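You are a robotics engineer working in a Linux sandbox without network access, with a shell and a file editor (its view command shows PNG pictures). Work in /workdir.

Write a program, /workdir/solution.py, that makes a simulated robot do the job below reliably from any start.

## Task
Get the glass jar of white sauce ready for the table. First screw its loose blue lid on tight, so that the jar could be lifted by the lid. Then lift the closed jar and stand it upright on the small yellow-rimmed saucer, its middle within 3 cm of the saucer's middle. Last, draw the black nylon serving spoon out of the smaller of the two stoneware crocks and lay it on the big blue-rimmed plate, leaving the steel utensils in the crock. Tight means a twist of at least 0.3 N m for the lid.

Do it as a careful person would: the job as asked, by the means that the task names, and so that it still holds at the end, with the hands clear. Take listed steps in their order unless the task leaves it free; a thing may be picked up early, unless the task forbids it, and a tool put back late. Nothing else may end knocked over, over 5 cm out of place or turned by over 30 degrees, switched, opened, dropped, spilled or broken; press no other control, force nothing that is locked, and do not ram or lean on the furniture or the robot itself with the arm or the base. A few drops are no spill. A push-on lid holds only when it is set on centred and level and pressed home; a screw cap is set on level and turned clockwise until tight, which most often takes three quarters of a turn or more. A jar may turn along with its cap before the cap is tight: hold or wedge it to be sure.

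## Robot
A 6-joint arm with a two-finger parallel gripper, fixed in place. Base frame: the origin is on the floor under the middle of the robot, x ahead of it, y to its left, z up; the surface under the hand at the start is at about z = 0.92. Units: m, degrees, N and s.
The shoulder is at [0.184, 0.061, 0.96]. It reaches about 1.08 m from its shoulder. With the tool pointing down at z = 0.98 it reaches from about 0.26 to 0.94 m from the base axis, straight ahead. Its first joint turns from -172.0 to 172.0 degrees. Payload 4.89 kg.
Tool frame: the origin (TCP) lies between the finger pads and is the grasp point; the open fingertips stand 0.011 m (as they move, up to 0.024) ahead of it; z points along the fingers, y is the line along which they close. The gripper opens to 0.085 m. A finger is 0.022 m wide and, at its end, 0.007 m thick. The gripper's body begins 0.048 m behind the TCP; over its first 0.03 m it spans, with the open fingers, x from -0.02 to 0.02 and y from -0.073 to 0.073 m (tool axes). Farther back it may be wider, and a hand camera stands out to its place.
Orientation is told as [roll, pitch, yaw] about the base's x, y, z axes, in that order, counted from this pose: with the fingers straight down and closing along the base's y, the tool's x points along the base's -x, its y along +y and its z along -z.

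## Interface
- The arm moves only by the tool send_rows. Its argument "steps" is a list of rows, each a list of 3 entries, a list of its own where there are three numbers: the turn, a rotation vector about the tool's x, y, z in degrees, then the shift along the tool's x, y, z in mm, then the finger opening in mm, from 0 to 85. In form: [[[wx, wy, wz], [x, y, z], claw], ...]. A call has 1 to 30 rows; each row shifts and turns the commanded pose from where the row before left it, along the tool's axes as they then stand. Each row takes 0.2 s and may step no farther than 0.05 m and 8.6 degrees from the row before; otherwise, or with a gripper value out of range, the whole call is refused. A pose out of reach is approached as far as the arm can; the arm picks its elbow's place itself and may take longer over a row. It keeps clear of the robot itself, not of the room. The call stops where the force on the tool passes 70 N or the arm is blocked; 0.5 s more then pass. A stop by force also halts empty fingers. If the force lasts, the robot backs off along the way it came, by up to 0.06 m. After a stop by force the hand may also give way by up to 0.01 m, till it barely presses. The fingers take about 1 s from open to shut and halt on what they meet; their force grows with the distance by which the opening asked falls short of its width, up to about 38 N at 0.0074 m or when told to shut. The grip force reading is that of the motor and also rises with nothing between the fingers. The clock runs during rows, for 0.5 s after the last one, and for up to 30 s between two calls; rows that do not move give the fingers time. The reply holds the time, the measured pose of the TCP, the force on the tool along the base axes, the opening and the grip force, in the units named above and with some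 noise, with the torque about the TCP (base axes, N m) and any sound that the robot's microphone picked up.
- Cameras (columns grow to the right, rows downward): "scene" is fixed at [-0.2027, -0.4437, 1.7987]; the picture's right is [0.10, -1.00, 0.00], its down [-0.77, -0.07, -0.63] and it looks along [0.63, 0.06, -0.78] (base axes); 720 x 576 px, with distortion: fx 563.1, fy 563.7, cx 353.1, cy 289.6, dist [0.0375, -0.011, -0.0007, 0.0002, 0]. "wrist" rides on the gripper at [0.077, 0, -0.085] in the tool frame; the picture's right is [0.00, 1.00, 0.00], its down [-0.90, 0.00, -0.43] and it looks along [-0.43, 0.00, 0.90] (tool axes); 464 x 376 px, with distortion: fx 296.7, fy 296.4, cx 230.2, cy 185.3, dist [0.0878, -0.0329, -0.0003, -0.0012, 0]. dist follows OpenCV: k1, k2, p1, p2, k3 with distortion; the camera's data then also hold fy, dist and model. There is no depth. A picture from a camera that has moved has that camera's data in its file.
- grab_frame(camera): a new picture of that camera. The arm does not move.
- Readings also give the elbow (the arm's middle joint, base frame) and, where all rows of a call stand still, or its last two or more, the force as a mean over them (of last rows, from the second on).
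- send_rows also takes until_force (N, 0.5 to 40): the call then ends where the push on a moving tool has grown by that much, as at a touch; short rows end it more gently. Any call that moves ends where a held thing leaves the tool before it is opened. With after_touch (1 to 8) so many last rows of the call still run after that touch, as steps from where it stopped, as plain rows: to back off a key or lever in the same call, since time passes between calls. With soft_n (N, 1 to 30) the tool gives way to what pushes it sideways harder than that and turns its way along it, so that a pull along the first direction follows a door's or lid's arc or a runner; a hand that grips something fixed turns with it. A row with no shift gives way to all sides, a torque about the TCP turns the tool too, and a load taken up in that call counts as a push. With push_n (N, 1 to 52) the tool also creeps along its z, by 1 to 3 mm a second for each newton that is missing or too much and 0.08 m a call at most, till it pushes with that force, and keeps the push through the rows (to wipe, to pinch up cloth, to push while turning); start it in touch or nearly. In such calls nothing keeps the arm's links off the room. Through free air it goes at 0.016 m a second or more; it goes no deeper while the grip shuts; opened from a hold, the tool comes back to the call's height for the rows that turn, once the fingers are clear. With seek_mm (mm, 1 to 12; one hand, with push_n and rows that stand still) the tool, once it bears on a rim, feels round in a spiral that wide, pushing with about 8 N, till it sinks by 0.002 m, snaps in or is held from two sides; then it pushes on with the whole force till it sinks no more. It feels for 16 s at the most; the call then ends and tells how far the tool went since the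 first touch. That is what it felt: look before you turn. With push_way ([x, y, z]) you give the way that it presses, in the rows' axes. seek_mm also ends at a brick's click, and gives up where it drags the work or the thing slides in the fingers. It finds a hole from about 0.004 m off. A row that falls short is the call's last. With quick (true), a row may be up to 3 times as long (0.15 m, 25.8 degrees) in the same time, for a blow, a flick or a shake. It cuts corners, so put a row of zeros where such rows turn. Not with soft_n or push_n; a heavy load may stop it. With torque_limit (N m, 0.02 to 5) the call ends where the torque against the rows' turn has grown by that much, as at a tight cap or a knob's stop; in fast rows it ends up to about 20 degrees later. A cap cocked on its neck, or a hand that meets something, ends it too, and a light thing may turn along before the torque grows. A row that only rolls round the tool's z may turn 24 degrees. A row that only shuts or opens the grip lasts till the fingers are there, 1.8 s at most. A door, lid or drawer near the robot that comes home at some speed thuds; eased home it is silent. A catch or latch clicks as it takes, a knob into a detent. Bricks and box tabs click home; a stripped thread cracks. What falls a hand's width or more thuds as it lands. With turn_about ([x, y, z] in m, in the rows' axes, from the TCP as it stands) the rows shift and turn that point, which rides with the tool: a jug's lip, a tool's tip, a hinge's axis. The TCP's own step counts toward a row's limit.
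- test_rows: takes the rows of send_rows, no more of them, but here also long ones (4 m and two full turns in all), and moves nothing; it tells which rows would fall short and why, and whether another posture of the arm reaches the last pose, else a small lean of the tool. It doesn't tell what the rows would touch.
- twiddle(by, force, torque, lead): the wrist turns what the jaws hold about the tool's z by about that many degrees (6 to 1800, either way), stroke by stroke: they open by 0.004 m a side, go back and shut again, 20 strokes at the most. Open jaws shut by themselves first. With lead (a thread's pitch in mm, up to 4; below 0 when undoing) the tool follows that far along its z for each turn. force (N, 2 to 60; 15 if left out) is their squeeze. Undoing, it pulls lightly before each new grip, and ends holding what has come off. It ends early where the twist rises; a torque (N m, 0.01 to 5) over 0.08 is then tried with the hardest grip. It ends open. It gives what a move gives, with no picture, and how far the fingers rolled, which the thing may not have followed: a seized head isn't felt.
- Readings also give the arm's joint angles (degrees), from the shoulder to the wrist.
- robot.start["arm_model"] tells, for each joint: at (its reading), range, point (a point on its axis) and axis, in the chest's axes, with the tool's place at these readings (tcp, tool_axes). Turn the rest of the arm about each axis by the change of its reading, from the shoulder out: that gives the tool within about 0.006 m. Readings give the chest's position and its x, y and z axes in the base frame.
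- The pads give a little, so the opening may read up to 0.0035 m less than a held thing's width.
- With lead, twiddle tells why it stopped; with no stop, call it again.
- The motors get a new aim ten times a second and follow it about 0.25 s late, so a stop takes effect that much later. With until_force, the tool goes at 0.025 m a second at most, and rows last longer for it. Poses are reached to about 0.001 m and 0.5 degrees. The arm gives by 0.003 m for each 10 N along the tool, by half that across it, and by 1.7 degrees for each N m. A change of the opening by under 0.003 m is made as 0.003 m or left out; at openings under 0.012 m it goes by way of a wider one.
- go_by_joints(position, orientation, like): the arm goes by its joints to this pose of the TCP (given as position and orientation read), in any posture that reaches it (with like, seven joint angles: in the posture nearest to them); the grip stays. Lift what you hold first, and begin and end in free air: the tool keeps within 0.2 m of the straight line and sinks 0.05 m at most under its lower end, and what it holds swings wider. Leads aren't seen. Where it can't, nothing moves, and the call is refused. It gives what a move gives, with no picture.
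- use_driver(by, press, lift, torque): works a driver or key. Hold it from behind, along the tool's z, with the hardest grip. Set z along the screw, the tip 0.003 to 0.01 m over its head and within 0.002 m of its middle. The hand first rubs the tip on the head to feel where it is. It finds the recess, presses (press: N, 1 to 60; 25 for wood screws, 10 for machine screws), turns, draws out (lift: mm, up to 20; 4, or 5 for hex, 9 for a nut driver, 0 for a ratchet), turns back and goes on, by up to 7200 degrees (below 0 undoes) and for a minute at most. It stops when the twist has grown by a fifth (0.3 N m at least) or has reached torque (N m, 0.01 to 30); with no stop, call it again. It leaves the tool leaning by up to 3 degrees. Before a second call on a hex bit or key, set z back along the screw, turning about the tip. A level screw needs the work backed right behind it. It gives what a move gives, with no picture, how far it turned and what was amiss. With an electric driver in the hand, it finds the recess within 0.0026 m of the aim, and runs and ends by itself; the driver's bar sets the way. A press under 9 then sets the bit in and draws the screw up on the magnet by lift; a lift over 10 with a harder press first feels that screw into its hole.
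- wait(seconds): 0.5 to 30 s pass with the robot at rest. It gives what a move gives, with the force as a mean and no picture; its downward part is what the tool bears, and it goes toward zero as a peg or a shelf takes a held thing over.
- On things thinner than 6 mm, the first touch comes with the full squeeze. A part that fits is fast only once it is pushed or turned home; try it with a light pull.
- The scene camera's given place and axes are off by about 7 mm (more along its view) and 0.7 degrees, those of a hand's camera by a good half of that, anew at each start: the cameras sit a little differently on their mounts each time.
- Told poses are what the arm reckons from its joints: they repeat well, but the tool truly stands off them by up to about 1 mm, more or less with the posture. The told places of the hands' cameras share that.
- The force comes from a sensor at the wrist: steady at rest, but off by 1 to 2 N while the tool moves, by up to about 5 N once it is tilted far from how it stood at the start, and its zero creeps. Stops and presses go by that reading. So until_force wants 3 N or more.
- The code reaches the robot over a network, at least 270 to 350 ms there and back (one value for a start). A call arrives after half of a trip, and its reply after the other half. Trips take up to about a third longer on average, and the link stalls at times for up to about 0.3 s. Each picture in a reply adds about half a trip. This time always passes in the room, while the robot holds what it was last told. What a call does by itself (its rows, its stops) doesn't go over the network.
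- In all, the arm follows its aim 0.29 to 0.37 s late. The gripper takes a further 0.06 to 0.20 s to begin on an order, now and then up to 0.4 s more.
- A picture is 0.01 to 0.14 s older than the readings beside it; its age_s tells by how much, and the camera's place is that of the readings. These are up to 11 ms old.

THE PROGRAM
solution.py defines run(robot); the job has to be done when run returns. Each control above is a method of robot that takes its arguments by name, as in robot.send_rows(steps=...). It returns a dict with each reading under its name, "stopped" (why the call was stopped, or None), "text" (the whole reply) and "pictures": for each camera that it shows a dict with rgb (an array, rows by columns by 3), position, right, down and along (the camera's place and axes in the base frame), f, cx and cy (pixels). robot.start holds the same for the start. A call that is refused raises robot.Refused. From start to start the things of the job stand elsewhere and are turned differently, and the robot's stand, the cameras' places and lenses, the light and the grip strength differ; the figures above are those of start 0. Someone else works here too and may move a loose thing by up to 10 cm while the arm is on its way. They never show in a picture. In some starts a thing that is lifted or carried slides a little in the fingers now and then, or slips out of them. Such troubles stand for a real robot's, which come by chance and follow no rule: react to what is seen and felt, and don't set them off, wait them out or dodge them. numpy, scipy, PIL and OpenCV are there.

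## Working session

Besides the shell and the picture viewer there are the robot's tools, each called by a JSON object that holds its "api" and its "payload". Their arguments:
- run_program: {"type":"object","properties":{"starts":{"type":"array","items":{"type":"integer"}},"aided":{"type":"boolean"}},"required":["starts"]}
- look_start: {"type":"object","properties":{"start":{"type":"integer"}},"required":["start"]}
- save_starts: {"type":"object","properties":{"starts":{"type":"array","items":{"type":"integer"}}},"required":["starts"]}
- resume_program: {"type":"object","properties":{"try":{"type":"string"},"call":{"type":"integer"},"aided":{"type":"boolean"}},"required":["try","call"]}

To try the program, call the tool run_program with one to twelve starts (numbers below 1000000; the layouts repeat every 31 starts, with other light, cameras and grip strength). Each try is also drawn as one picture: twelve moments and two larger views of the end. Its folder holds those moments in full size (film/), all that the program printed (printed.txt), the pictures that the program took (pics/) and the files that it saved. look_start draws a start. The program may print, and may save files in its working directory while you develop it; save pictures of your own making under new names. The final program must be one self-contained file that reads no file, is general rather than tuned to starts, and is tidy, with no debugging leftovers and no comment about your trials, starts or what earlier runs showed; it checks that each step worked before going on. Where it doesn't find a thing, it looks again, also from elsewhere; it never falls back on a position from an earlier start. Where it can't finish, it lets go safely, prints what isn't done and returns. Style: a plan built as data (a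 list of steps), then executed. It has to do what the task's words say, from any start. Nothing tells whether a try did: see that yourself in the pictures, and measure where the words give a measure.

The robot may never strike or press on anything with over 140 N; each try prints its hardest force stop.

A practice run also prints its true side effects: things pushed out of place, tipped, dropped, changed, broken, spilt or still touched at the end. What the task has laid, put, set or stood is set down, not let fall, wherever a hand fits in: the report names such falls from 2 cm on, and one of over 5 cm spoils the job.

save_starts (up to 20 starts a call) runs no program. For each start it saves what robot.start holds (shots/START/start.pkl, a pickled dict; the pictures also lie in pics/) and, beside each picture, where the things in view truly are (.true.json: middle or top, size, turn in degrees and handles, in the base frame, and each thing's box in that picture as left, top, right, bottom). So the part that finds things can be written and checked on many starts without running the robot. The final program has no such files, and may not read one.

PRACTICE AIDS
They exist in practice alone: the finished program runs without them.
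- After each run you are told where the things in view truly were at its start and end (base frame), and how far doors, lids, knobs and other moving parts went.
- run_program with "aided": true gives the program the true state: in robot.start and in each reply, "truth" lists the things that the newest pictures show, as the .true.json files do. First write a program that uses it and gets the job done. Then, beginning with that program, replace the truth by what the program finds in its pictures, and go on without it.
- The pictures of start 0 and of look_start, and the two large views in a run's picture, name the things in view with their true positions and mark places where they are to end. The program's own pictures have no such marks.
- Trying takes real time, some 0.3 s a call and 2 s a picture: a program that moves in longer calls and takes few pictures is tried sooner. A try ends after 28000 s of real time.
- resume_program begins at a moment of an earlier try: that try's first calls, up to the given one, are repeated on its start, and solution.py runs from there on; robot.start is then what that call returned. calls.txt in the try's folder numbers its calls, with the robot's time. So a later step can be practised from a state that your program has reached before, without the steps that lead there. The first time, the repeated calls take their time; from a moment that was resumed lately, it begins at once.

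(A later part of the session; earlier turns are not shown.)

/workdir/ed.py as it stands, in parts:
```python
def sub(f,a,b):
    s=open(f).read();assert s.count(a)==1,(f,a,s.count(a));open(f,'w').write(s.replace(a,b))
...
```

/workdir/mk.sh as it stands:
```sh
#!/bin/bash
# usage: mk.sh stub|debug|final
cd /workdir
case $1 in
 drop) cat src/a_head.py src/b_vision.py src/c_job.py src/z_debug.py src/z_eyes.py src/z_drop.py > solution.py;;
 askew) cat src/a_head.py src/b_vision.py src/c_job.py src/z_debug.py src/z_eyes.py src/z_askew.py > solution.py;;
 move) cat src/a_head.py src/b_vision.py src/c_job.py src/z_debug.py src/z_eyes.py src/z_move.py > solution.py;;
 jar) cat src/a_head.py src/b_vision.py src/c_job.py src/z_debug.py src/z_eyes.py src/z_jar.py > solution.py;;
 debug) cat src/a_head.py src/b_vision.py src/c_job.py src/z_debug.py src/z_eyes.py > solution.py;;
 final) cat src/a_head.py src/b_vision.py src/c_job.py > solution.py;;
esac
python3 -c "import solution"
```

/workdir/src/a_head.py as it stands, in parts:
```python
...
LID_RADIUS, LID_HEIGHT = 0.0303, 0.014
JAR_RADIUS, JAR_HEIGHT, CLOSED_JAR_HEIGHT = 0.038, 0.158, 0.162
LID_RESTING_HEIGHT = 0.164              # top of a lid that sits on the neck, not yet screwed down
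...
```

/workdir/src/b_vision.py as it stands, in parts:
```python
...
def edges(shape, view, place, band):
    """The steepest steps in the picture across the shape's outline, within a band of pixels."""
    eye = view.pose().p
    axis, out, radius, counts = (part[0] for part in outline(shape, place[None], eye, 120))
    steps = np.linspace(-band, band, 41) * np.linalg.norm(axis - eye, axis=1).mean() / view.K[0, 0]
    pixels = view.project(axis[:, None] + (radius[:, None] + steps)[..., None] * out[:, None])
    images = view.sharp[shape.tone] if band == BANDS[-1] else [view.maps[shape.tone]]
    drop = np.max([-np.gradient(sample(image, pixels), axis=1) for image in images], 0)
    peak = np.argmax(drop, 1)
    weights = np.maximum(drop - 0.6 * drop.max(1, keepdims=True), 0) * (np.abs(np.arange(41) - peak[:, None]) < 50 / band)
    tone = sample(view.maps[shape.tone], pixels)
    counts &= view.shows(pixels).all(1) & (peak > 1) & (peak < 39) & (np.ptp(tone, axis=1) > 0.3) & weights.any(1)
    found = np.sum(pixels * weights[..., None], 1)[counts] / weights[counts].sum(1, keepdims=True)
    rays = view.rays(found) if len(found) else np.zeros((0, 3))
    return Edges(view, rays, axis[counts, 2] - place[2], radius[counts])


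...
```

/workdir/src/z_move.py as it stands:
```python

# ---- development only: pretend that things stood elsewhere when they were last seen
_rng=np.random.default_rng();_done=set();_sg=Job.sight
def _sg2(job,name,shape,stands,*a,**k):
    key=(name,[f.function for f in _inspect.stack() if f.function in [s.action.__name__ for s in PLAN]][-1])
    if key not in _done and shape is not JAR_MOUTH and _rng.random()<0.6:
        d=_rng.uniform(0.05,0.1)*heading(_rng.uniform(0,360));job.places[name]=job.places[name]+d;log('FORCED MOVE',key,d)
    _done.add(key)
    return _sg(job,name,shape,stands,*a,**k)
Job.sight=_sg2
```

```bash
cd /workdir && cp -r src src_bak4 && grep -n "JAR_HEIGHT" src/*.py | grep -v CLOSED_JAR_HEIGHT; cat > /tmp/e8.py <<'EOF'
from ed import *
sub(H, "JAR_RADIUS, JAR_HEIGHT, CLOSED_JAR_HEIGHT = 0.038, 0.158, 0.162", "JAR_RADIUS, CLOSED_JAR_HEIGHT = 0.038, 0.162")
sub(V, """    weights = np.maximum(drop - 0.6 * drop.max(1, keepdims=True), 0) * (np.abs(np.arange(41) - peak[:, None]) < 50 / band)
""", """    near_peak = np.abs(np.arange(41) - peak[:, None]) < 50 / band
    weights = np.maximum(drop - 0.6 * drop.max(1, keepdims=True), 0) * near_peak
""")
EOF
PYTHONPATH=. python3 /tmp/e8.py && grep -n "[^_]JAR_HEIGHT" src/*.py; ./mk.sh debug && awk 'length>120' src/a_head.py src/b_vision.py src/c_job.py | wc -l; cat src/z_debug.py src/z_eyes.py; cat lg.sh rep.py
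```

```text
0


# ---- development logging
import builtins, time as _time
def log(*a):
    with open('log.txt','a') as f: builtins.print(*a,file=f)
_skip=('time','position','orientation','force','ft_torque','gripper_width','grasp_force','joint angles','elbow','chest position','chest axes',"joints allow a turn about the tool's z of")
def _logged(name):
    f=getattr(Arm,name)
    def g(self,*a,**k):
        try: return f(self,*a,**k)
        finally:
            r=self.reading
            log('   ',name,{x:y for x,y in k.items()} if name=='_call' else '',len(a[0]) if name=='_call' else '','t',r['time'],'p',r['position'],'F',r['force'],'Tz',r['ft_torque'][2],'w',r['gripper_width'],r['grasp_force'],'j7',r['joint angles'][6],*[l[:130] for l in r['text'].split('\n') if l.split(':')[0] not in _skip and not l.startswith('mean force')])
    setattr(Arm,name,g)
_logged('_call');_logged('burden');_logged('change_posture')
def _wrap(step):
    def g(job,**k):
        log('STEP',step.task);t=_time.process_time()
        try: return step.action(job,**k)
        except Exception as e:
            log('SETBACK',repr(e));raise
        finally: log('  cpu %.1f'%(_time.process_time()-t))
    g.__name__=step.action.__name__
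    globals()[g.__name__]=g
    return g
_new={s.action:_wrap(s) for s in PLAN}
PLAN=[s._replace(action=_new[s.action],fetch=_new.get(s.fetch)) for s in PLAN]
_cf=Arm.can_follow
def _cf2(self,poses):
    r=_cf(self,poses)
    if not r: log('    test_rows says no')
    return r
Arm.can_follow=_cf2
_ap=Job.approach
def _ap2(self,options,**k):
    t=_time.process_time();n=_ap(self,options,**k);log('    approach option',n,'of',len(options),'cpu %.1f'%(_time.process_time()-t));return n
Job.approach=_ap2
_run=run
def run(robot):
    if 'scene' not in robot.start.get('pictures',{}):
        log('RESUMED',list(robot.start))
        r=robot.grab_frame(camera='scene');w=robot.wait(seconds=0.5)
        st=dict(robot.start);st.update(w);st['pictures']=r['pictures'];st['truth']=r.get('truth',[])
        robot.start=st
    return _run(robot)
import json as _json, inspect as _inspect
TRUE={}
def _note(r):
    seen={}
    for t in r.get('truth') or []: seen.setdefault(t['name'],t)
    for n,t in seen.items():
        if n=='serving spoon' and max(t['size'])<0.33: continue
        if n in TRUE and np.linalg.norm(np.subtract(TRUE[n]['centre'],t['centre']))>0.003: log('     moved',n,TRUE[n]['centre'],t['centre'],t['yaw'],t['tilt'])
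        TRUE[n]=t
    return seen
def _look(s,load=()):
    if not TRUE: _note(s.robot.start)
    r=s.robot.grab_frame(camera='wrist');seen=_note(r)
    st=[f.function for f in _inspect.stack()[1:5]];log('  look',st[:3])
    with open('looks.jsonl','a') as f: f.write(_json.dumps(dict(pos=list(map(float,r['pictures']['wrist']['position'])),stack=st,truth=dict(TRUE),seen=list(seen),p=list(s.arm.pose.p),R=s.arm.pose.R.tolist(),width=s.arm.width,load=np.array(load).tolist(),mount=list(s.mount)))+'\n')
    return View(r['pictures']['wrist'],s,s.arm.pose,np.vstack([hand_balls(s.arm.width)[:-2],*load]))
Camera.look=_look
_NAMES={LID:'lid',LID_ON_JAR:'lid',JAR:'jar of pasta sauce',JAR_MOUTH:'jar of pasta sauce',SAUCER:'saucer',PLATE:'dinner plate'}
_SH={v:k for k,v in globals().items() if isinstance(v,Shape)}
_score=[0]
_lk=likeness
def likeness(*a,**k):
    s=_lk(*a,**k);_score.append(s.max());return s
def _err(shape,p):
    t=TRUE.get(_NAMES.get(shape))
    return '' if t is None or p is None else 'err %s'%(1000*(p-at(t['centre'],0)))[:2].round(1)
def _spy(name):
    f=globals()[name]
    def g(shape,*a,**k):
        p=f(shape,*a,**k);log('     ',name,_SH[shape],'%.2f'%_score[-1],None if p is None else p[:2].round(4),_err(shape,p));return p
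    globals()[name]=g
_spy('locate');_spy('find_thing')
_fc=find_crocks
def find_crocks(*a):
    r=_fc(*a);log('      crocks',np.round(_score[-2:],2),{k:v[:2].round(3).tolist() for k,v in r.items()});return r
_lh=lid_in_hand
def lid_in_hand(v,depth=None):
    h=_lh(v,depth);t=TRUE.get('lid')
    if h is None: log('      hold none');return h
    log('      hold %.2f'%_score[-1],(1000*h).round(1),'' if t is None else 'err %s'%(1000*(h+[0,0,0.007]-v.hand.R.T@(t['centre']-v.hand.p))).round(1));return h
_cal=Camera.calibrate
def _cal2(s,*a):
    p=_cal(s,*a);log('      mount',(1000*s.mount[:3]).round(1),np.degrees(s.mount[3:]).round(2),_err(LID,p));return p
Camera.calibrate=_cal2
_rs=refit_spoon
def refit_spoon(*a,**k):
    r=_rs(*a,**k);log('      spoon %.2f'%r[0],r[1].p.round(3),r[1].R[:,0].round(2),r[1].R[:,1].round(2));return r
def _sperr(sp):
    t=TRUE.get('serving spoon')
    if sp is None or t is None: return str(t and t['centre'])
    m=along_spoon(sp);return '%s %d err %.0f %.0f %s'%(m[:2].round(3),bearing(sp.R[:,0]),1000*gap(m,t['centre']),wrapped(bearing(sp.R[:,0])-t['yaw']),t['centre'])
_fl=find_spoon_on_counter
def find_spoon_on_counter(*a):
    r=_fl(*a);log('      lying %.2f'%r[0],_sperr(r[1]));return r
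_fp=find_spoon_on_plate
def find_spoon_on_plate(*a):
    r=_fp(*a);log('      onplate',r is not None,_sperr(r));return r
sed -E "s/stopped in row [0-9]*: the force on the tool changed.*/TOUCH/; s/_call //; s/np.float64//; s/\{\} //; s/jar of pasta sauce/jar/g" "$1" | grep -v "^  cpu" | cut -c1-${2:-170}
import sys,re,glob
for d in sorted(glob.glob('runs/%s_*'%sys.argv[1]),key=lambda d:int(d.split('start')[1])):
    t=open(d+'/log.txt').read();o=[]
    o.append('find '+'/'.join(m for m in re.findall(r'find_thing \w+ ([\d.]+)',t))+' cr '+re.search(r'crocks (\[.*?\])',t).group(1))
    o.append('hold '+' '.join(re.sub(r'\s+',' ',m) for m in re.findall(r'hold [\d.]+ (\[.*?\])',t)))
    s=t[t.find('STEP set the lid'):]
    o.append('touch '+' '.join(re.findall(r"until_force': 4\}.*?p \[.*?, .*?, (.*?)\]",s))+(' SEEK%d'%s.count('seek_mm') if 'seek_mm' in s else ''))
    tz=re.findall(r"push_n': 46\} 3 .*?Tz (\S+)",t);o.append('nudges %d %s'%(len(tz),tz[-3:]))
    o.append('spoon w '+' '.join(re.findall(r' w (0.00\d+) 3\d',t[t.find('STEP take hold'):])[:1]))
    print(d[5:],' | '.join(o))
    for l in t.split('\n'):
        if 'SETBACK' in l or ' None' in l: print('      ',l.strip()[:150])
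```

{"api": "run_program", "payload": {"starts": [140,141,142,143], "aided": true}}

```text
start 140: the program ran to its end; ended at 422 s after 234 calls; force stops 0; side effects: none; picture: runs/037_start140/film.png
truly, at the start (base frame, m): jar of pasta sauce middle [0.48, -0.53, 0.999], turned -120.0 degrees; saucer middle [0.226, -0.679, 0.929], turned 14.0 degrees; serving spoon middle [0.649, -0.661, 1.077], turned -130.0 degrees; dinner plate middle [0.594, -0.212, 0.932], turned 135.0 degrees; lid middle [0.276, -0.361, 0.927], turned 135.0 degrees
truly, at the end (base frame, m): jar of pasta sauce middle [0.227, -0.677, 1.006], turned -158.0 degrees; saucer middle [0.226, -0.679, 0.929], turned 14.0 degrees; serving spoon middle [0.574, -0.196, 0.948], turned -26.0 degrees; dinner plate middle [0.594, -0.212, 0.932], turned 135.0 degrees; spatula middle [0.82, -0.484, 1.069], turned 29.0 degrees; slotted turner middle [0.778, -0.546, 1.092], turned -150.0 degrees; big stoneware crock middle [0.805, -0.515, 1.023], turned 135.0 degrees; slotted turner middle [0.635, -0.611, 1.073], turned 115.0 degrees; serving spoon middle [0.682, -0.619, 1.064], turned -1.0 degrees; small stoneware crock middle [0.659, -0.631, 1.016], turned 135.0 degrees; poppy mug middle [0.789, -0.556, 1.473], turned -133.0 degrees
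truly, parts that move: sink-side top drawer slides from 0 (shut) to 420 (open) mm: 0 at the start, 0 to 0 on the way, 0 at the end; hot tap turns from 0 (shut) to 80 (open) degrees: 0 at the start, 0 to 0 on the way, 0 at the end
Done: the closed jar stands on the saucer and the black spoon lies on the plate.

start 141: the program ran to its end; ended at 305 s after 176 calls; force stops 0; side effects: none; picture: runs/037_start141/film.png
truly, at the start (base frame, m): jar of pasta sauce middle [0.269, -0.463, 0.999], turned -136.0 degrees; saucer middle [0.243, -0.724, 0.929], turned -150.0 degrees; serving spoon middle [0.614, -0.626, 1.077], turned -130.0 degrees; dinner plate middle [0.585, -0.151, 0.932], turned 135.0 degrees; lid middle [0.267, -0.299, 0.927], turned 135.0 degrees
truly, at the end (base frame, m): jar of pasta sauce middle [0.245, -0.724, 1.006], turned -158.0 degrees; saucer middle [0.243, -0.724, 0.929], turned -150.0 degrees; serving spoon middle [0.566, -0.141, 0.948], turned -22.0 degrees; dinner plate middle [0.585, -0.151, 0.932], turned 135.0 degrees; spatula middle [0.785, -0.449, 1.069], turned 29.0 degrees; slotted turner middle [0.742, -0.51, 1.092], turned -150.0 degrees; big stoneware crock middle [0.769, -0.479, 1.023], turned 135.0 degrees; slotted turner middle [0.6, -0.575, 1.073], turned 115.0 degrees; serving spoon middle [0.646, -0.583, 1.064], turned 0.0 degrees; coral pattern mug middle [0.864, -0.411, 1.473], turned -134.0 degrees; small stoneware crock middle [0.624, -0.595, 1.016], turned 135.0 degrees
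truly, parts that move: sink-side top drawer slides from 0 (shut) to 420 (open) mm: 0 at the start, 0 to 0 on the way, 0 at the end
Done: the closed jar stands on the saucer and the black spoon lies on the plate.

start 142: the program ran to its end; ended at 297 s after 201 calls; force stops 0; side effects: none; picture: runs/037_start142/film.png
truly, at the start (base frame, m): jar of pasta sauce middle [0.364, -0.544, 0.999], turned -75.0 degrees; saucer middle [0.244, -0.672, 0.929], turned -57.0 degrees; serving spoon middle [0.685, -0.626, 1.077], turned -130.0 degrees; dinner plate middle [0.467, -0.218, 0.932], turned 146.0 degrees
truly, at the end (base frame, m): jar of pasta sauce middle [0.244, -0.673, 1.006], turned -117.0 degrees; saucer middle [0.244, -0.672, 0.929], turned -57.0 degrees; serving spoon middle [0.441, -0.211, 0.948], turned -24.0 degrees; dinner plate middle [0.467, -0.218, 0.932], turned 146.0 degrees; slotted turner middle [0.671, -0.575, 1.073], turned 116.0 degrees; slotted turner middle [0.813, -0.511, 1.092], turned -150.0 degrees; spatula middle [0.855, -0.449, 1.069], turned 29.0 degrees; serving spoon middle [0.717, -0.584, 1.064], turned 0.0 degrees; big stoneware crock middle [0.84, -0.479, 1.023], turned 135.0 degrees; small stoneware crock middle [0.694, -0.595, 1.016], turned 135.0 degrees
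Done: the closed jar stands on the saucer and the black spoon lies on the plate.

start 143: the program ran to its end; ended at 284 s after 199 calls; force stops 0; side effects: none; picture: runs/037_start143/film.png
truly, at the start (base frame, m): jar of pasta sauce middle [0.308, -0.404, 0.999], turned 102.0 degrees; saucer middle [0.24, -0.63, 0.929], turned 53.0 degrees; serving spoon middle [0.614, -0.626, 1.077], turned -130.0 degrees; dinner plate middle [0.438, -0.18, 0.932], turned -38.0 degrees; lid middle [0.265, -0.301, 0.927], turned 135.0 degrees
truly, at the end (base frame, m): jar of pasta sauce middle [0.241, -0.631, 1.006], turned 57.0 degrees; saucer middle [0.24, -0.63, 0.929], turned 53.0 degrees; serving spoon middle [0.41, -0.168, 0.948], turned -19.0 degrees; dinner plate middle [0.438, -0.18, 0.932], turned -38.0 degrees; spatula middle [0.784, -0.449, 1.07], turned 29.0 degrees; slotted turner middle [0.6, -0.575, 1.073], turned 115.0 degrees; slotted turner middle [0.741, -0.508, 1.092], turned -152.0 degrees; big stoneware crock middle [0.769, -0.479, 1.023], turned 135.0 degrees; serving spoon middle [0.645, -0.581, 1.064], turned 2.0 degrees
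truly, parts that move: sink-side top drawer slides from 0 (shut) to 420 (open) mm: 0 at the start, 0 to 0 on the way, 0 at the end; hot tap turns from 0 (shut) to 80 (open) degrees: 0 at the start, 0 to 0 on the way, 0 at the end
Done: the closed jar stands on the saucer and the black spoon lies on the plate.
```

```bash
cd /workdir && python3 rep.py 037; for s in 140 141 142 143; do grep "push_n': 46" runs/037_start$s/log.txt | sed -E 's/.* p \[[^,]*, [^,]*, ([^]]*)\].*Tz (\S+).*/\2/' | tr '\n' ' '; echo; done; ./mk.sh final; wc -l solution.py; python3 -m pyflakes solution.py 2>&1 | head; grep -n -i "truth\|open(\|start 0\|trial" solution.py
```

```text
037_start140 find 0.87/0.79/0.85/0.84 cr [0.64 0.62] | hold [0.5 0.4 7.7] [1. 0.1 7.4] [1. 0.7 7.4] | touch 1.0994 1.092 | nudges 19 ['0.31', '0.57', '0.55'] | spoon w 
037_start141 find 0.87/0.46/0.78/0.77/0.58 cr [0.63 0.57] | hold [0.4 0.6 7.6] [1.1 0.5 6.8] [0.6 0.8 6.8] | touch 1.0988 1.0912 | nudges 19 ['0.28', '0.5', '0.54'] | spoon w 0.0032
       find_thing SAUCER 0.46 None
037_start142 find 0.87/0.57/0.62/0.83/0.62 cr [0.66 0.6 ] | hold [1.7 0.3 3.7] [0.3 0. 7. ] [0.4 0.4 7. ] | touch 1.099 1.0916 | nudges 20 ['0.26', '0.4', '0.46'] | spoon w 
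       find_thing SAUCER 0.57 None
037_start143 find 0.75/0.76/0.84/0.81 cr [0.68 0.67] | hold [0.1 1. 6.5] [0.5 1.2 6.7] [0.5 1.2 6.7] | touch 1.0987 1.0912 | nudges 20 ['0.32', '0.57', '0.54'] | spoon w 
0.01 0.05 0.08 0.06 0.1 -0.02 0.09 0.09 0.1 0.09 0.01 0.07 0.08 0.09 0.08 0.01 0.12 0.08 0.07 0.08 0.01 0.31 0.57 0.55 
0.01 -0.04 0.08 0.08 0.08 0.1 0.03 0.1 0.07 0.1 0.09 0.1 0.09 0.08 -0.02 0.08 0.07 0.07 0.28 0.5 0.54 
0.01 0.06 0.07 0.06 0.07 0.07 0.07 0.05 0.06 0.06 0.06 0.07 0.06 0.08 -0.01 0.06 0.06 0.07 0.26 0.26 0.4 0.46 
0.02 0.09 0.08 0.07 0.07 0.08 0.08 0.06 0.08 0.09 0.09 0.07 0.07 0.08 0.0 0.07 0.06 0.09 0.26 0.32 0.57 0.54 
1505 solution.py
python3.13: No module named pyflakes
1047:def move_lid_into_open(job):
1056:def lid_lies_open(job):
1095:                if not lid_lies_open(job):
1100:        move_lid_into_open(job)
1108:        move_lid_into_open(job)
```

{"api": "run_program", "payload": {"starts": [20,21,22,23,24]}}

```text
start 20: the program ran to its end; ended at 296 s after 177 calls; force stops 0; side effects: none; picture: runs/038_start20/film.png
truly, at the start (base frame, m): jar of pasta sauce middle [0.21, -0.48, 0.999], turned -37.0 degrees; saucer middle [0.327, -0.773, 0.929], turned -67.0 degrees; serving spoon middle [0.649, -0.732, 1.077], turned -130.0 degrees; dinner plate middle [0.474, -0.293, 0.932], turned 134.0 degrees; lid middle [0.101, -0.606, 0.927], turned 135.0 degrees
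truly, at the end (base frame, m): jar of pasta sauce middle [0.329, -0.771, 1.006], turned -49.0 degrees; saucer middle [0.327, -0.773, 0.929], turned -67.0 degrees; serving spoon middle [0.457, -0.278, 0.948], turned -33.0 degrees; dinner plate middle [0.474, -0.293, 0.932], turned 134.0 degrees; spatula middle [0.82, -0.555, 1.07], turned 29.0 degrees; slotted turner middle [0.635, -0.682, 1.073], turned 116.0 degrees; slotted turner middle [0.778, -0.617, 1.092], turned -150.0 degrees; big stoneware crock middle [0.805, -0.586, 1.023], turned 135.0 degrees; serving spoon middle [0.682, -0.69, 1.064], turned -1.0 degrees; small stoneware crock middle [0.659, -0.701, 1.016], turned 135.0 degrees
Done: the closed jar stands on the saucer and the black spoon lies on the plate.

start 21: the program ran to its end; ended at 317 s after 209 calls; force stops 0; side effects: none; picture: runs/038_start21/film.png
truly, at the start (base frame, m): jar of pasta sauce middle [0.393, -0.39, 0.999], turned -175.0 degrees; saucer middle [0.11, -0.593, 0.929], turned 174.0 degrees; serving spoon middle [0.649, -0.59, 1.077], turned -130.0 degrees; dinner plate middle [0.585, -0.216, 0.932], turned 40.0 degrees; lid middle [0.238, -0.327, 0.927], turned 135.0 degrees; slotted turner middle [0.635, -0.541, 1.073], turned 117.0 degrees
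truly, at the end (base frame, m): jar of pasta sauce middle [0.11, -0.592, 1.006], turned 133.0 degrees; saucer middle [0.11, -0.593, 0.929], turned 174.0 degrees; serving spoon middle [0.562, -0.192, 0.948], turned -27.0 degrees; dinner plate middle [0.585, -0.216, 0.932], turned 40.0 degrees; spatula middle [0.82, -0.413, 1.069], turned 29.0 degrees; slotted turner middle [0.777, -0.474, 1.092], turned -151.0 degrees; big stoneware crock middle [0.805, -0.444, 1.023], turned 135.0 degrees; small stoneware crock middle [0.659, -0.56, 1.016], turned 135.0 degrees; poppy mug middle [0.789, -0.485, 1.473], turned -133.0 degrees
truly, parts that move: sink-side top drawer slides from 0 (shut) to 420 (open) mm: 0 at the start, 0 to 0 on the way, 0 at the end
lift the jar: the held thing slipped out of the fingers
Done: the closed jar stands on the saucer and the black spoon lies on the plate.

start 22: the program ran to its end; ended at 324 s after 260 calls; force stops 0; side effects: none; picture: runs/038_start22/film.png
truly, at the start (base frame, m): jar of pasta sauce middle [0.362, -0.458, 0.999], turned -22.0 degrees; saucer middle [0.206, -0.713, 0.929], turned 38.0 degrees; serving spoon middle [0.579, -0.661, 1.077], turned -130.0 degrees; dinner plate middle [0.449, -0.22, 0.932], turned 62.0 degrees; lid middle [0.037, -0.528, 0.927], turned 135.0 degrees
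truly, at the end (base frame, m): jar of pasta sauce middle [0.207, -0.714, 1.006], turned -58.0 degrees; saucer middle [0.206, -0.713, 0.929], turned 38.0 degrees; serving spoon middle [0.424, -0.21, 0.948], turned -26.0 degrees; dinner plate middle [0.449, -0.22, 0.932], turned 62.0 degrees; spatula middle [0.749, -0.484, 1.069], turned 29.0 degrees; slotted turner middle [0.707, -0.545, 1.092], turned -151.0 degrees; slotted turner middle [0.564, -0.611, 1.073], turned 115.0 degrees; big stoneware crock middle [0.734, -0.515, 1.023], turned 135.0 degrees; serving spoon middle [0.611, -0.618, 1.064], turned 0.0 degrees; small stoneware crock middle [0.588, -0.631, 1.016], turned 135.0 degrees
truly, parts that move: blind cord pull turns from -1 (shut) to 40 (open) degrees: 0 at the start, 0 to 0 on the way, 0 at the end
Done: the closed jar stands on the saucer and the black spoon lies on the plate.

start 23: the program ran to its end; ended at 287 s after 184 calls; force stops 0; side effects: none; picture: runs/038_start23/film.png
truly, at the start (base frame, m): jar of pasta sauce middle [0.392, -0.557, 0.999], turned 15.0 degrees; saucer middle [0.166, -0.749, 0.929], turned 49.0 degrees; serving spoon middle [0.649, -0.661, 1.077], turned -130.0 degrees; dinner plate middle [0.549, -0.286, 0.932], turned 155.0 degrees
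truly, at the end (base frame, m): jar of pasta sauce middle [0.166, -0.75, 1.006], turned -21.0 degrees; saucer middle [0.166, -0.749, 0.929], turned 49.0 degrees; serving spoon middle [0.524, -0.275, 0.948], turned -37.0 degrees; dinner plate middle [0.55, -0.286, 0.932], turned 155.0 degrees; spatula middle [0.82, -0.484, 1.069], turned 29.0 degrees; slotted turner middle [0.778, -0.547, 1.092], turned -150.0 degrees; slotted turner middle [0.635, -0.611, 1.074], turned 115.0 degrees; serving spoon middle [0.682, -0.62, 1.064], turned -1.0 degrees; big stoneware crock middle [0.805, -0.515, 1.023], turned 135.0 degrees; small stoneware crock middle [0.659, -0.631, 1.016], turned 135.0 degrees; poppy mug middle [0.789, -0.556, 1.473], turned -133.0 degrees
truly, parts that move: blind cord pull turns from -1 (shut) to 40 (open) degrees: 0 at the start, 0 to 0 on the way, 0 at the end
Done: the closed jar stands on the saucer and the black spoon lies on the plate.

start 24: the program ran to its end; ended at 296 s after 188 calls; force stops 0; side effects: none; picture: runs/038_start24/film.png
truly, at the start (base frame, m): jar of pasta sauce middle [0.477, -0.432, 0.999], turned 163.0 degrees; saucer middle [0.249, -0.547, 0.929], turned -43.0 degrees; serving spoon middle [0.685, -0.626, 1.077], turned -130.0 degrees; dinner plate middle [0.585, -0.196, 0.932], turned -98.0 degrees; lid middle [0.279, -0.358, 0.927], turned 135.0 degrees
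truly, at the end (base frame, m): jar of pasta sauce middle [0.249, -0.548, 1.006], turned 124.0 degrees; saucer middle [0.249, -0.547, 0.929], turned -43.0 degrees; serving spoon middle [0.556, -0.184, 0.948], turned -26.0 degrees; dinner plate middle [0.585, -0.196, 0.932], turned -98.0 degrees; spatula middle [0.855, -0.449, 1.069], turned 29.0 degrees; slotted turner middle [0.814, -0.511, 1.092], turned -150.0 degrees; slotted turner middle [0.67, -0.575, 1.073], turned 115.0 degrees; big stoneware crock middle [0.84, -0.479, 1.023], turned 135.0 degrees; serving spoon middle [0.718, -0.584, 1.064], turned -1.0 degrees; small stoneware crock middle [0.694, -0.595, 1.016], turned 135.0 degrees
Done: the closed jar stands on the saucer and the black spoon lies on the plate.
```

View /workdir/runs/038_start21/film.png

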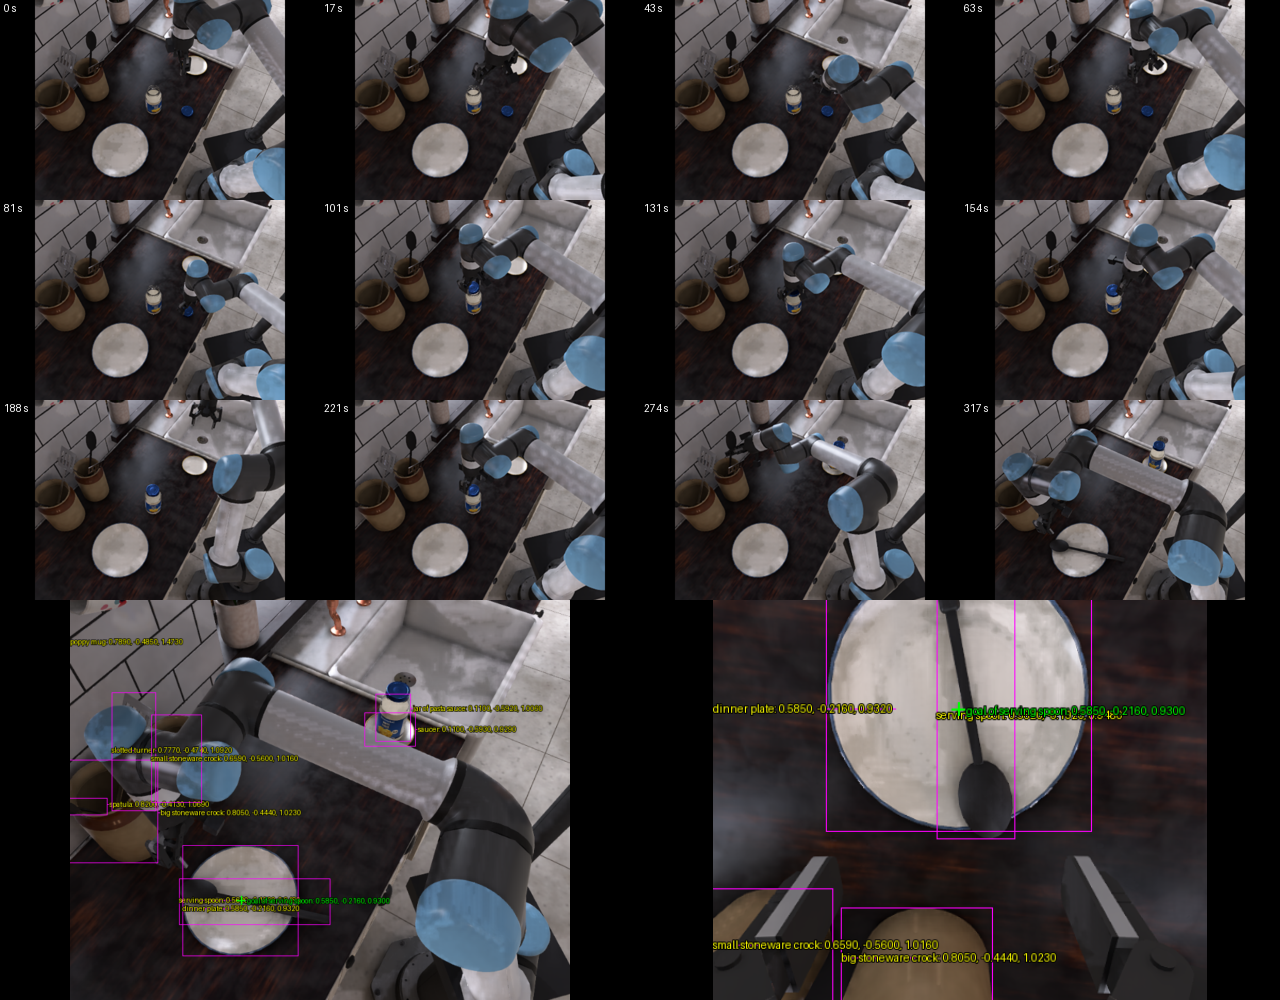

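```bash
cd /workdir && ls runs/038_start21 runs/038_start21/film; head -c 1500 runs/038_start21/calls.txt
```

```text
runs/038_start21:
calls.txt
film
film.png
pics
printed.txt
solution.py

runs/038_start21/film:
00_0s.png
01_17s.png
02_43s.png
03_63s.png
04_81s.png
05_101s.png
06_131s.png
07_154s.png
08_188s.png
09_221s.png
10_274s.png
11_317s.png
1 1.1 s send_rows
2 1.4 s test_rows
3 5.1 s send_rows
4 5.4 s grab_frame
5 5.9 s test_rows
6 6.2 s test_rows
7 6.5 s test_rows
8 6.9 s test_rows
9 7.2 s test_rows
10 7.5 s test_rows
11 7.9 s test_rows
12 8.2 s test_rows
13 8.5 s test_rows
14 8.8 s test_rows
15 9.2 s test_rows
16 11.8 s send_rows
17 12.1 s grab_frame
18 12.6 s test_rows
19 13.0 s test_rows
20 13.4 s test_rows
21 13.7 s test_rows
22 14.0 s test_rows
23 14.4 s test_rows
24 14.8 s test_rows
25 15.2 s test_rows
26 15.4 s test_rows
27 15.7 s test_rows
28 16.1 s test_rows
29 16.4 s test_rows
30 16.8 s test_rows
31 17.1 s test_rows
32 17.4 s test_rows
33 17.7 s test_rows
34 18.0 s test_rows
35 18.4 s test_rows
36 18.7 s test_rows
37 19.0 s test_rows
38 19.4 s test_rows
39 22.1 s send_rows
40 22.4 s grab_frame
41 22.9 s test_rows
42 23.3 s test_rows
43 23.7 s test_rows
44 24.0 s test_rows
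45 24.3 s test_rows
46 24.7 s test_rows
47 27.2 s send_rows
48 27.5 s grab_frame
49 28.0 s test_rows
50 30.5 s send_rows
51 30.8 s grab_frame
52 35.0 s test_rows
53 37.9 s send_rows
54 38.2 s grab_frame
55 38.9 s test_rows
56 42.8 s send_rows
57 43.2 s grab_frame
58 43.7 s test_rows
59 50.6 s send_rows
60 51.9 s send_rows
61 52.2 s grab_frame
62 52.7 s test_rows
63 57.9 s send_rows
64 58.2 s grab_frame
65 60.8 s test_rows
66 63.3 s send_rows
67 63.6 s grab_frame
68 66.1 s send_rows
69 66.6 s test_rows
70 68.9 s send_rows
71 71.8 s send_rows
72 72.9 s send_rows
73 75.1 s send_rows
74 76.4 s send_rows
75 76.8 s test_rows
76 79.5 s send
```

{"api": "run_program", "payload": {"starts": [25,26,27,28,29,30]}}

```text
start 25: the program ran to its end; ended at 312 s after 184 calls; force stops 0; side effects: none; picture: runs/039_start25/film.png
truly, at the start (base frame, m): jar of pasta sauce middle [0.214, -0.515, 0.999], turned -144.0 degrees; saucer middle [0.309, -0.759, 0.929], turned 50.0 degrees; serving spoon middle [0.649, -0.661, 1.077], turned -130.0 degrees; dinner plate middle [0.464, -0.3, 0.932], turned -10.0 degrees
truly, at the end (base frame, m): jar of pasta sauce middle [0.309, -0.761, 1.006], turned -156.0 degrees; saucer middle [0.309, -0.759, 0.929], turned 50.0 degrees; serving spoon middle [0.44, -0.271, 0.948], turned -44.0 degrees; dinner plate middle [0.464, -0.3, 0.932], turned -10.0 degrees; slotted turner middle [0.636, -0.611, 1.073], turned 116.0 degrees; serving spoon middle [0.682, -0.618, 1.064], turned 0.0 degrees; slotted turner middle [0.778, -0.545, 1.092], turned -150.0 degrees; spatula middle [0.82, -0.484, 1.07], turned 29.0 degrees; small stoneware crock middle [0.659, -0.631, 1.016], turned 135.0 degrees; big stoneware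 crock middle [0.805, -0.515, 1.023], turned 135.0 degrees
truly, parts that move: sink-side top drawer slides from 0 (shut) to 420 (open) mm: 0 at the start, 0 to 0 on the way, 0 at the end; blind cord pull turns from -1 (shut) to 40 (open) degrees: 0 at the start, 0 to 0 on the way, 0 at the end
Done: the closed jar stands on the saucer and the black spoon lies on the plate.

start 26: the program ran to its end; ended at 363 s after 213 calls; force stops 0; side effects: none; picture: runs/039_start26/film.png
truly, at the start (base frame, m): jar of pasta sauce middle [0.279, -0.419, 0.999], turned -116.0 degrees; saucer middle [0.269, -0.803, 0.929], turned -146.0 degrees; serving spoon middle [0.579, -0.661, 1.077], turned -130.0 degrees; dinner plate middle [0.427, -0.198, 0.932], turned -54.0 degrees; lid middle [0.195, -0.371, 0.927], turned 135.0 degrees
truly, at the end (base frame, m): jar of pasta sauce middle [0.269, -0.805, 1.006], turned -142.0 degrees; saucer middle [0.269, -0.803, 0.929], turned -146.0 degrees; serving spoon middle [0.401, -0.181, 0.948], turned -27.0 degrees; dinner plate middle [0.427, -0.198, 0.932], turned -54.0 degrees; spatula middle [0.749, -0.484, 1.07], turned 29.0 degrees; slotted turner middle [0.707, -0.546, 1.092], turned -150.0 degrees; slotted turner middle [0.565, -0.611, 1.073], turned 116.0 degrees; big stoneware crock middle [0.734, -0.515, 1.023], turned 135.0 degrees; serving spoon middle [0.611, -0.619, 1.064], turned 0.0 degrees
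truly, parts that move: sink-side top drawer slides from 0 (shut) to 420 (open) mm: 0 at the start, 0 to 0 on the way, 0 at the end; blind cord pull turns from -1 (shut) to 40 (open) degrees: 0 at the start, 0 to 0 on the way, 0 at the end
Done: the closed jar stands on the saucer and the black spoon lies on the plate.

start 27: the program ran to its end; ended at 618 s after 341 calls; force stops 0; side effects: nylon spoon was dropped, not set down; serving spoon was let fall 13 cm into its place; picture: runs/039_start27/film.png
truly, at the start (base frame, m): jar of pasta sauce middle [0.502, -0.426, 0.999], turned -13.0 degrees; saucer middle [0.197, -0.588, 0.929], turned 175.0 degrees; serving spoon middle [0.685, -0.626, 1.077], turned -130.0 degrees; dinner plate middle [0.651, -0.155, 0.932], turned 135.0 degrees; lid middle [0.333, -0.303, 0.927], turned 135.0 degrees; slotted turner middle [0.671, -0.576, 1.073], turned 117.0 degrees
truly, at the end (base frame, m): jar of pasta sauce middle [0.196, -0.589, 1.006], turned -59.0 degrees; saucer middle [0.197, -0.588, 0.929], turned 175.0 degrees; serving spoon middle [0.579, -0.656, 0.924], turned -84.0 degrees; dinner plate middle [0.651, -0.155, 0.932], turned 135.0 degrees
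truly, parts that move: blind cord pull turns from -1 (shut) to 40 (open) degrees: 0 at the start, 0 to 0 on the way, 0 at the end
lay the spoon on the plate: the held thing slipped out of the fingers
have the spoon in the hand: there is no clear way for the arm
have the spoon in the hand: there is no clear way for the arm
have the spoon in the hand: could not find the spoon
take hold of the black spoon: the spoon is no longer in the crock
have the spoon in the hand: there is no clear way for the arm
Not done: have the spoon in the hand; lay the spoon on the plate; check the spoon on the plate.

start 28: the program ran to its end; ended at 546 s after 422 calls; force stops 0; side effects: none; picture: runs/039_start28/film.png
truly, at the start (base frame, m): jar of pasta sauce middle [0.566, -0.429, 0.999], turned -145.0 degrees; saucer middle [0.306, -0.661, 0.929], turned -93.0 degrees; serving spoon middle [0.579, -0.661, 1.077], turned -130.0 degrees; dinner plate middle [0.426, -0.239, 0.932], turned 120.0 degrees
truly, at the end (base frame, m): jar of pasta sauce middle [0.307, -0.66, 1.006], turned -168.0 degrees; saucer middle [0.306, -0.661, 0.929], turned -93.0 degrees; serving spoon middle [0.399, -0.223, 0.948], turned -29.0 degrees; dinner plate middle [0.426, -0.239, 0.932], turned 120.0 degrees; slotted turner middle [0.706, -0.544, 1.092], turned -151.0 degrees; big stoneware crock middle [0.734, -0.515, 1.023], turned 135.0 degrees; serving spoon middle [0.61, -0.617, 1.064], turned 2.0 degrees; small stoneware crock middle [0.588, -0.631, 1.016], turned 135.0 degrees; lid middle [0.307, -0.66, 1.082], turned 123.0 degrees
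truly, parts that move: sink-side top drawer slides from 0 (shut) to 420 (open) mm: 0 at the start, 0 to 0 on the way, 0 at the end
Done: the closed jar stands on the saucer and the black spoon lies on the plate.

start 29: the program ran to its end; ended at 309 s after 182 calls; force stops 0; side effects: none; picture: runs/039_start29/film.png
truly, at the start (base frame, m): jar of pasta sauce middle [0.293, -0.453, 0.999], turned -74.0 degrees; saucer middle [0.437, -0.734, 0.929], turned 65.0 degrees; serving spoon middle [0.685, -0.696, 1.077], turned -130.0 degrees; dinner plate middle [0.559, -0.353, 0.932], turned -120.0 degrees
truly, at the end (base frame, m): jar of pasta sauce middle [0.437, -0.734, 1.006], turned -88.0 degrees; saucer middle [0.437, -0.734, 0.929], turned 65.0 degrees; serving spoon middle [0.529, -0.337, 0.948], turned -19.0 degrees; dinner plate middle [0.559, -0.353, 0.932], turned -120.0 degrees; slotted turner middle [0.671, -0.646, 1.073], turned 116.0 degrees; slotted turner middle [0.813, -0.581, 1.092], turned -150.0 degrees; spatula middle [0.855, -0.519, 1.069], turned 29.0 degrees; serving spoon middle [0.717, -0.654, 1.064], turned 0.0 degrees; big stoneware crock middle [0.84, -0.55, 1.023], turned 135.0 degrees; small stoneware crock middle [0.694, -0.666, 1.016], turned 135.0 degrees; lid middle [0.437, -0.734, 1.082], turned -139.0 degrees
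truly, parts that move: sink-side top drawer slides from 0 (shut) to 420 (open) mm: 0 at the start, 0 to 0 on the way, 0 at the end; blind cord pull turns from -1 (shut) to 40 (open) degrees: 0 at the start, 0 to 0 on the way, 0 at the end
Done: the closed jar stands on the saucer and the black spoon lies on the plate.

start 30: the program ran to its end; ended at 306 s after 226 calls; force stops 0; side effects: none; picture: runs/039_start30/film.png
truly, at the start (base frame, m): jar of pasta sauce middle [0.338, -0.447, 0.999], turned 111.0 degrees; saucer middle [0.032, -0.559, 0.93], turned 49.0 degrees; serving spoon middle [0.685, -0.626, 1.077], turned -130.0 degrees; dinner plate middle [0.431, -0.218, 0.932], turned -140.0 degrees; lid middle [0.167, -0.47, 0.927], turned 135.0 degrees; slotted turner middle [0.671, -0.576, 1.073], turned 117.0 degrees
truly, at the end (base frame, m): serving spoon middle [0.391, -0.202, 0.947], turned -23.0 degrees; dinner plate middle [0.431, -0.218, 0.932], turned -140.0 degrees; slotted turner middle [0.671, -0.575, 1.073], turned 116.0 degrees; slotted turner middle [0.813, -0.51, 1.092], turned -151.0 degrees; serving spoon middle [0.717, -0.584, 1.064], turned 0.0 degrees; spatula middle [0.855, -0.449, 1.069], turned 29.0 degrees; small stoneware crock middle [0.694, -0.596, 1.016], turned 135.0 degrees
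truly, parts that move: blind cord pull turns from -1 (shut) to 40 (open) degrees: 0 at the start, 0 to 0 on the way, 0 at the end
Done: the closed jar stands on the saucer and the black spoon lies on the plate.
```

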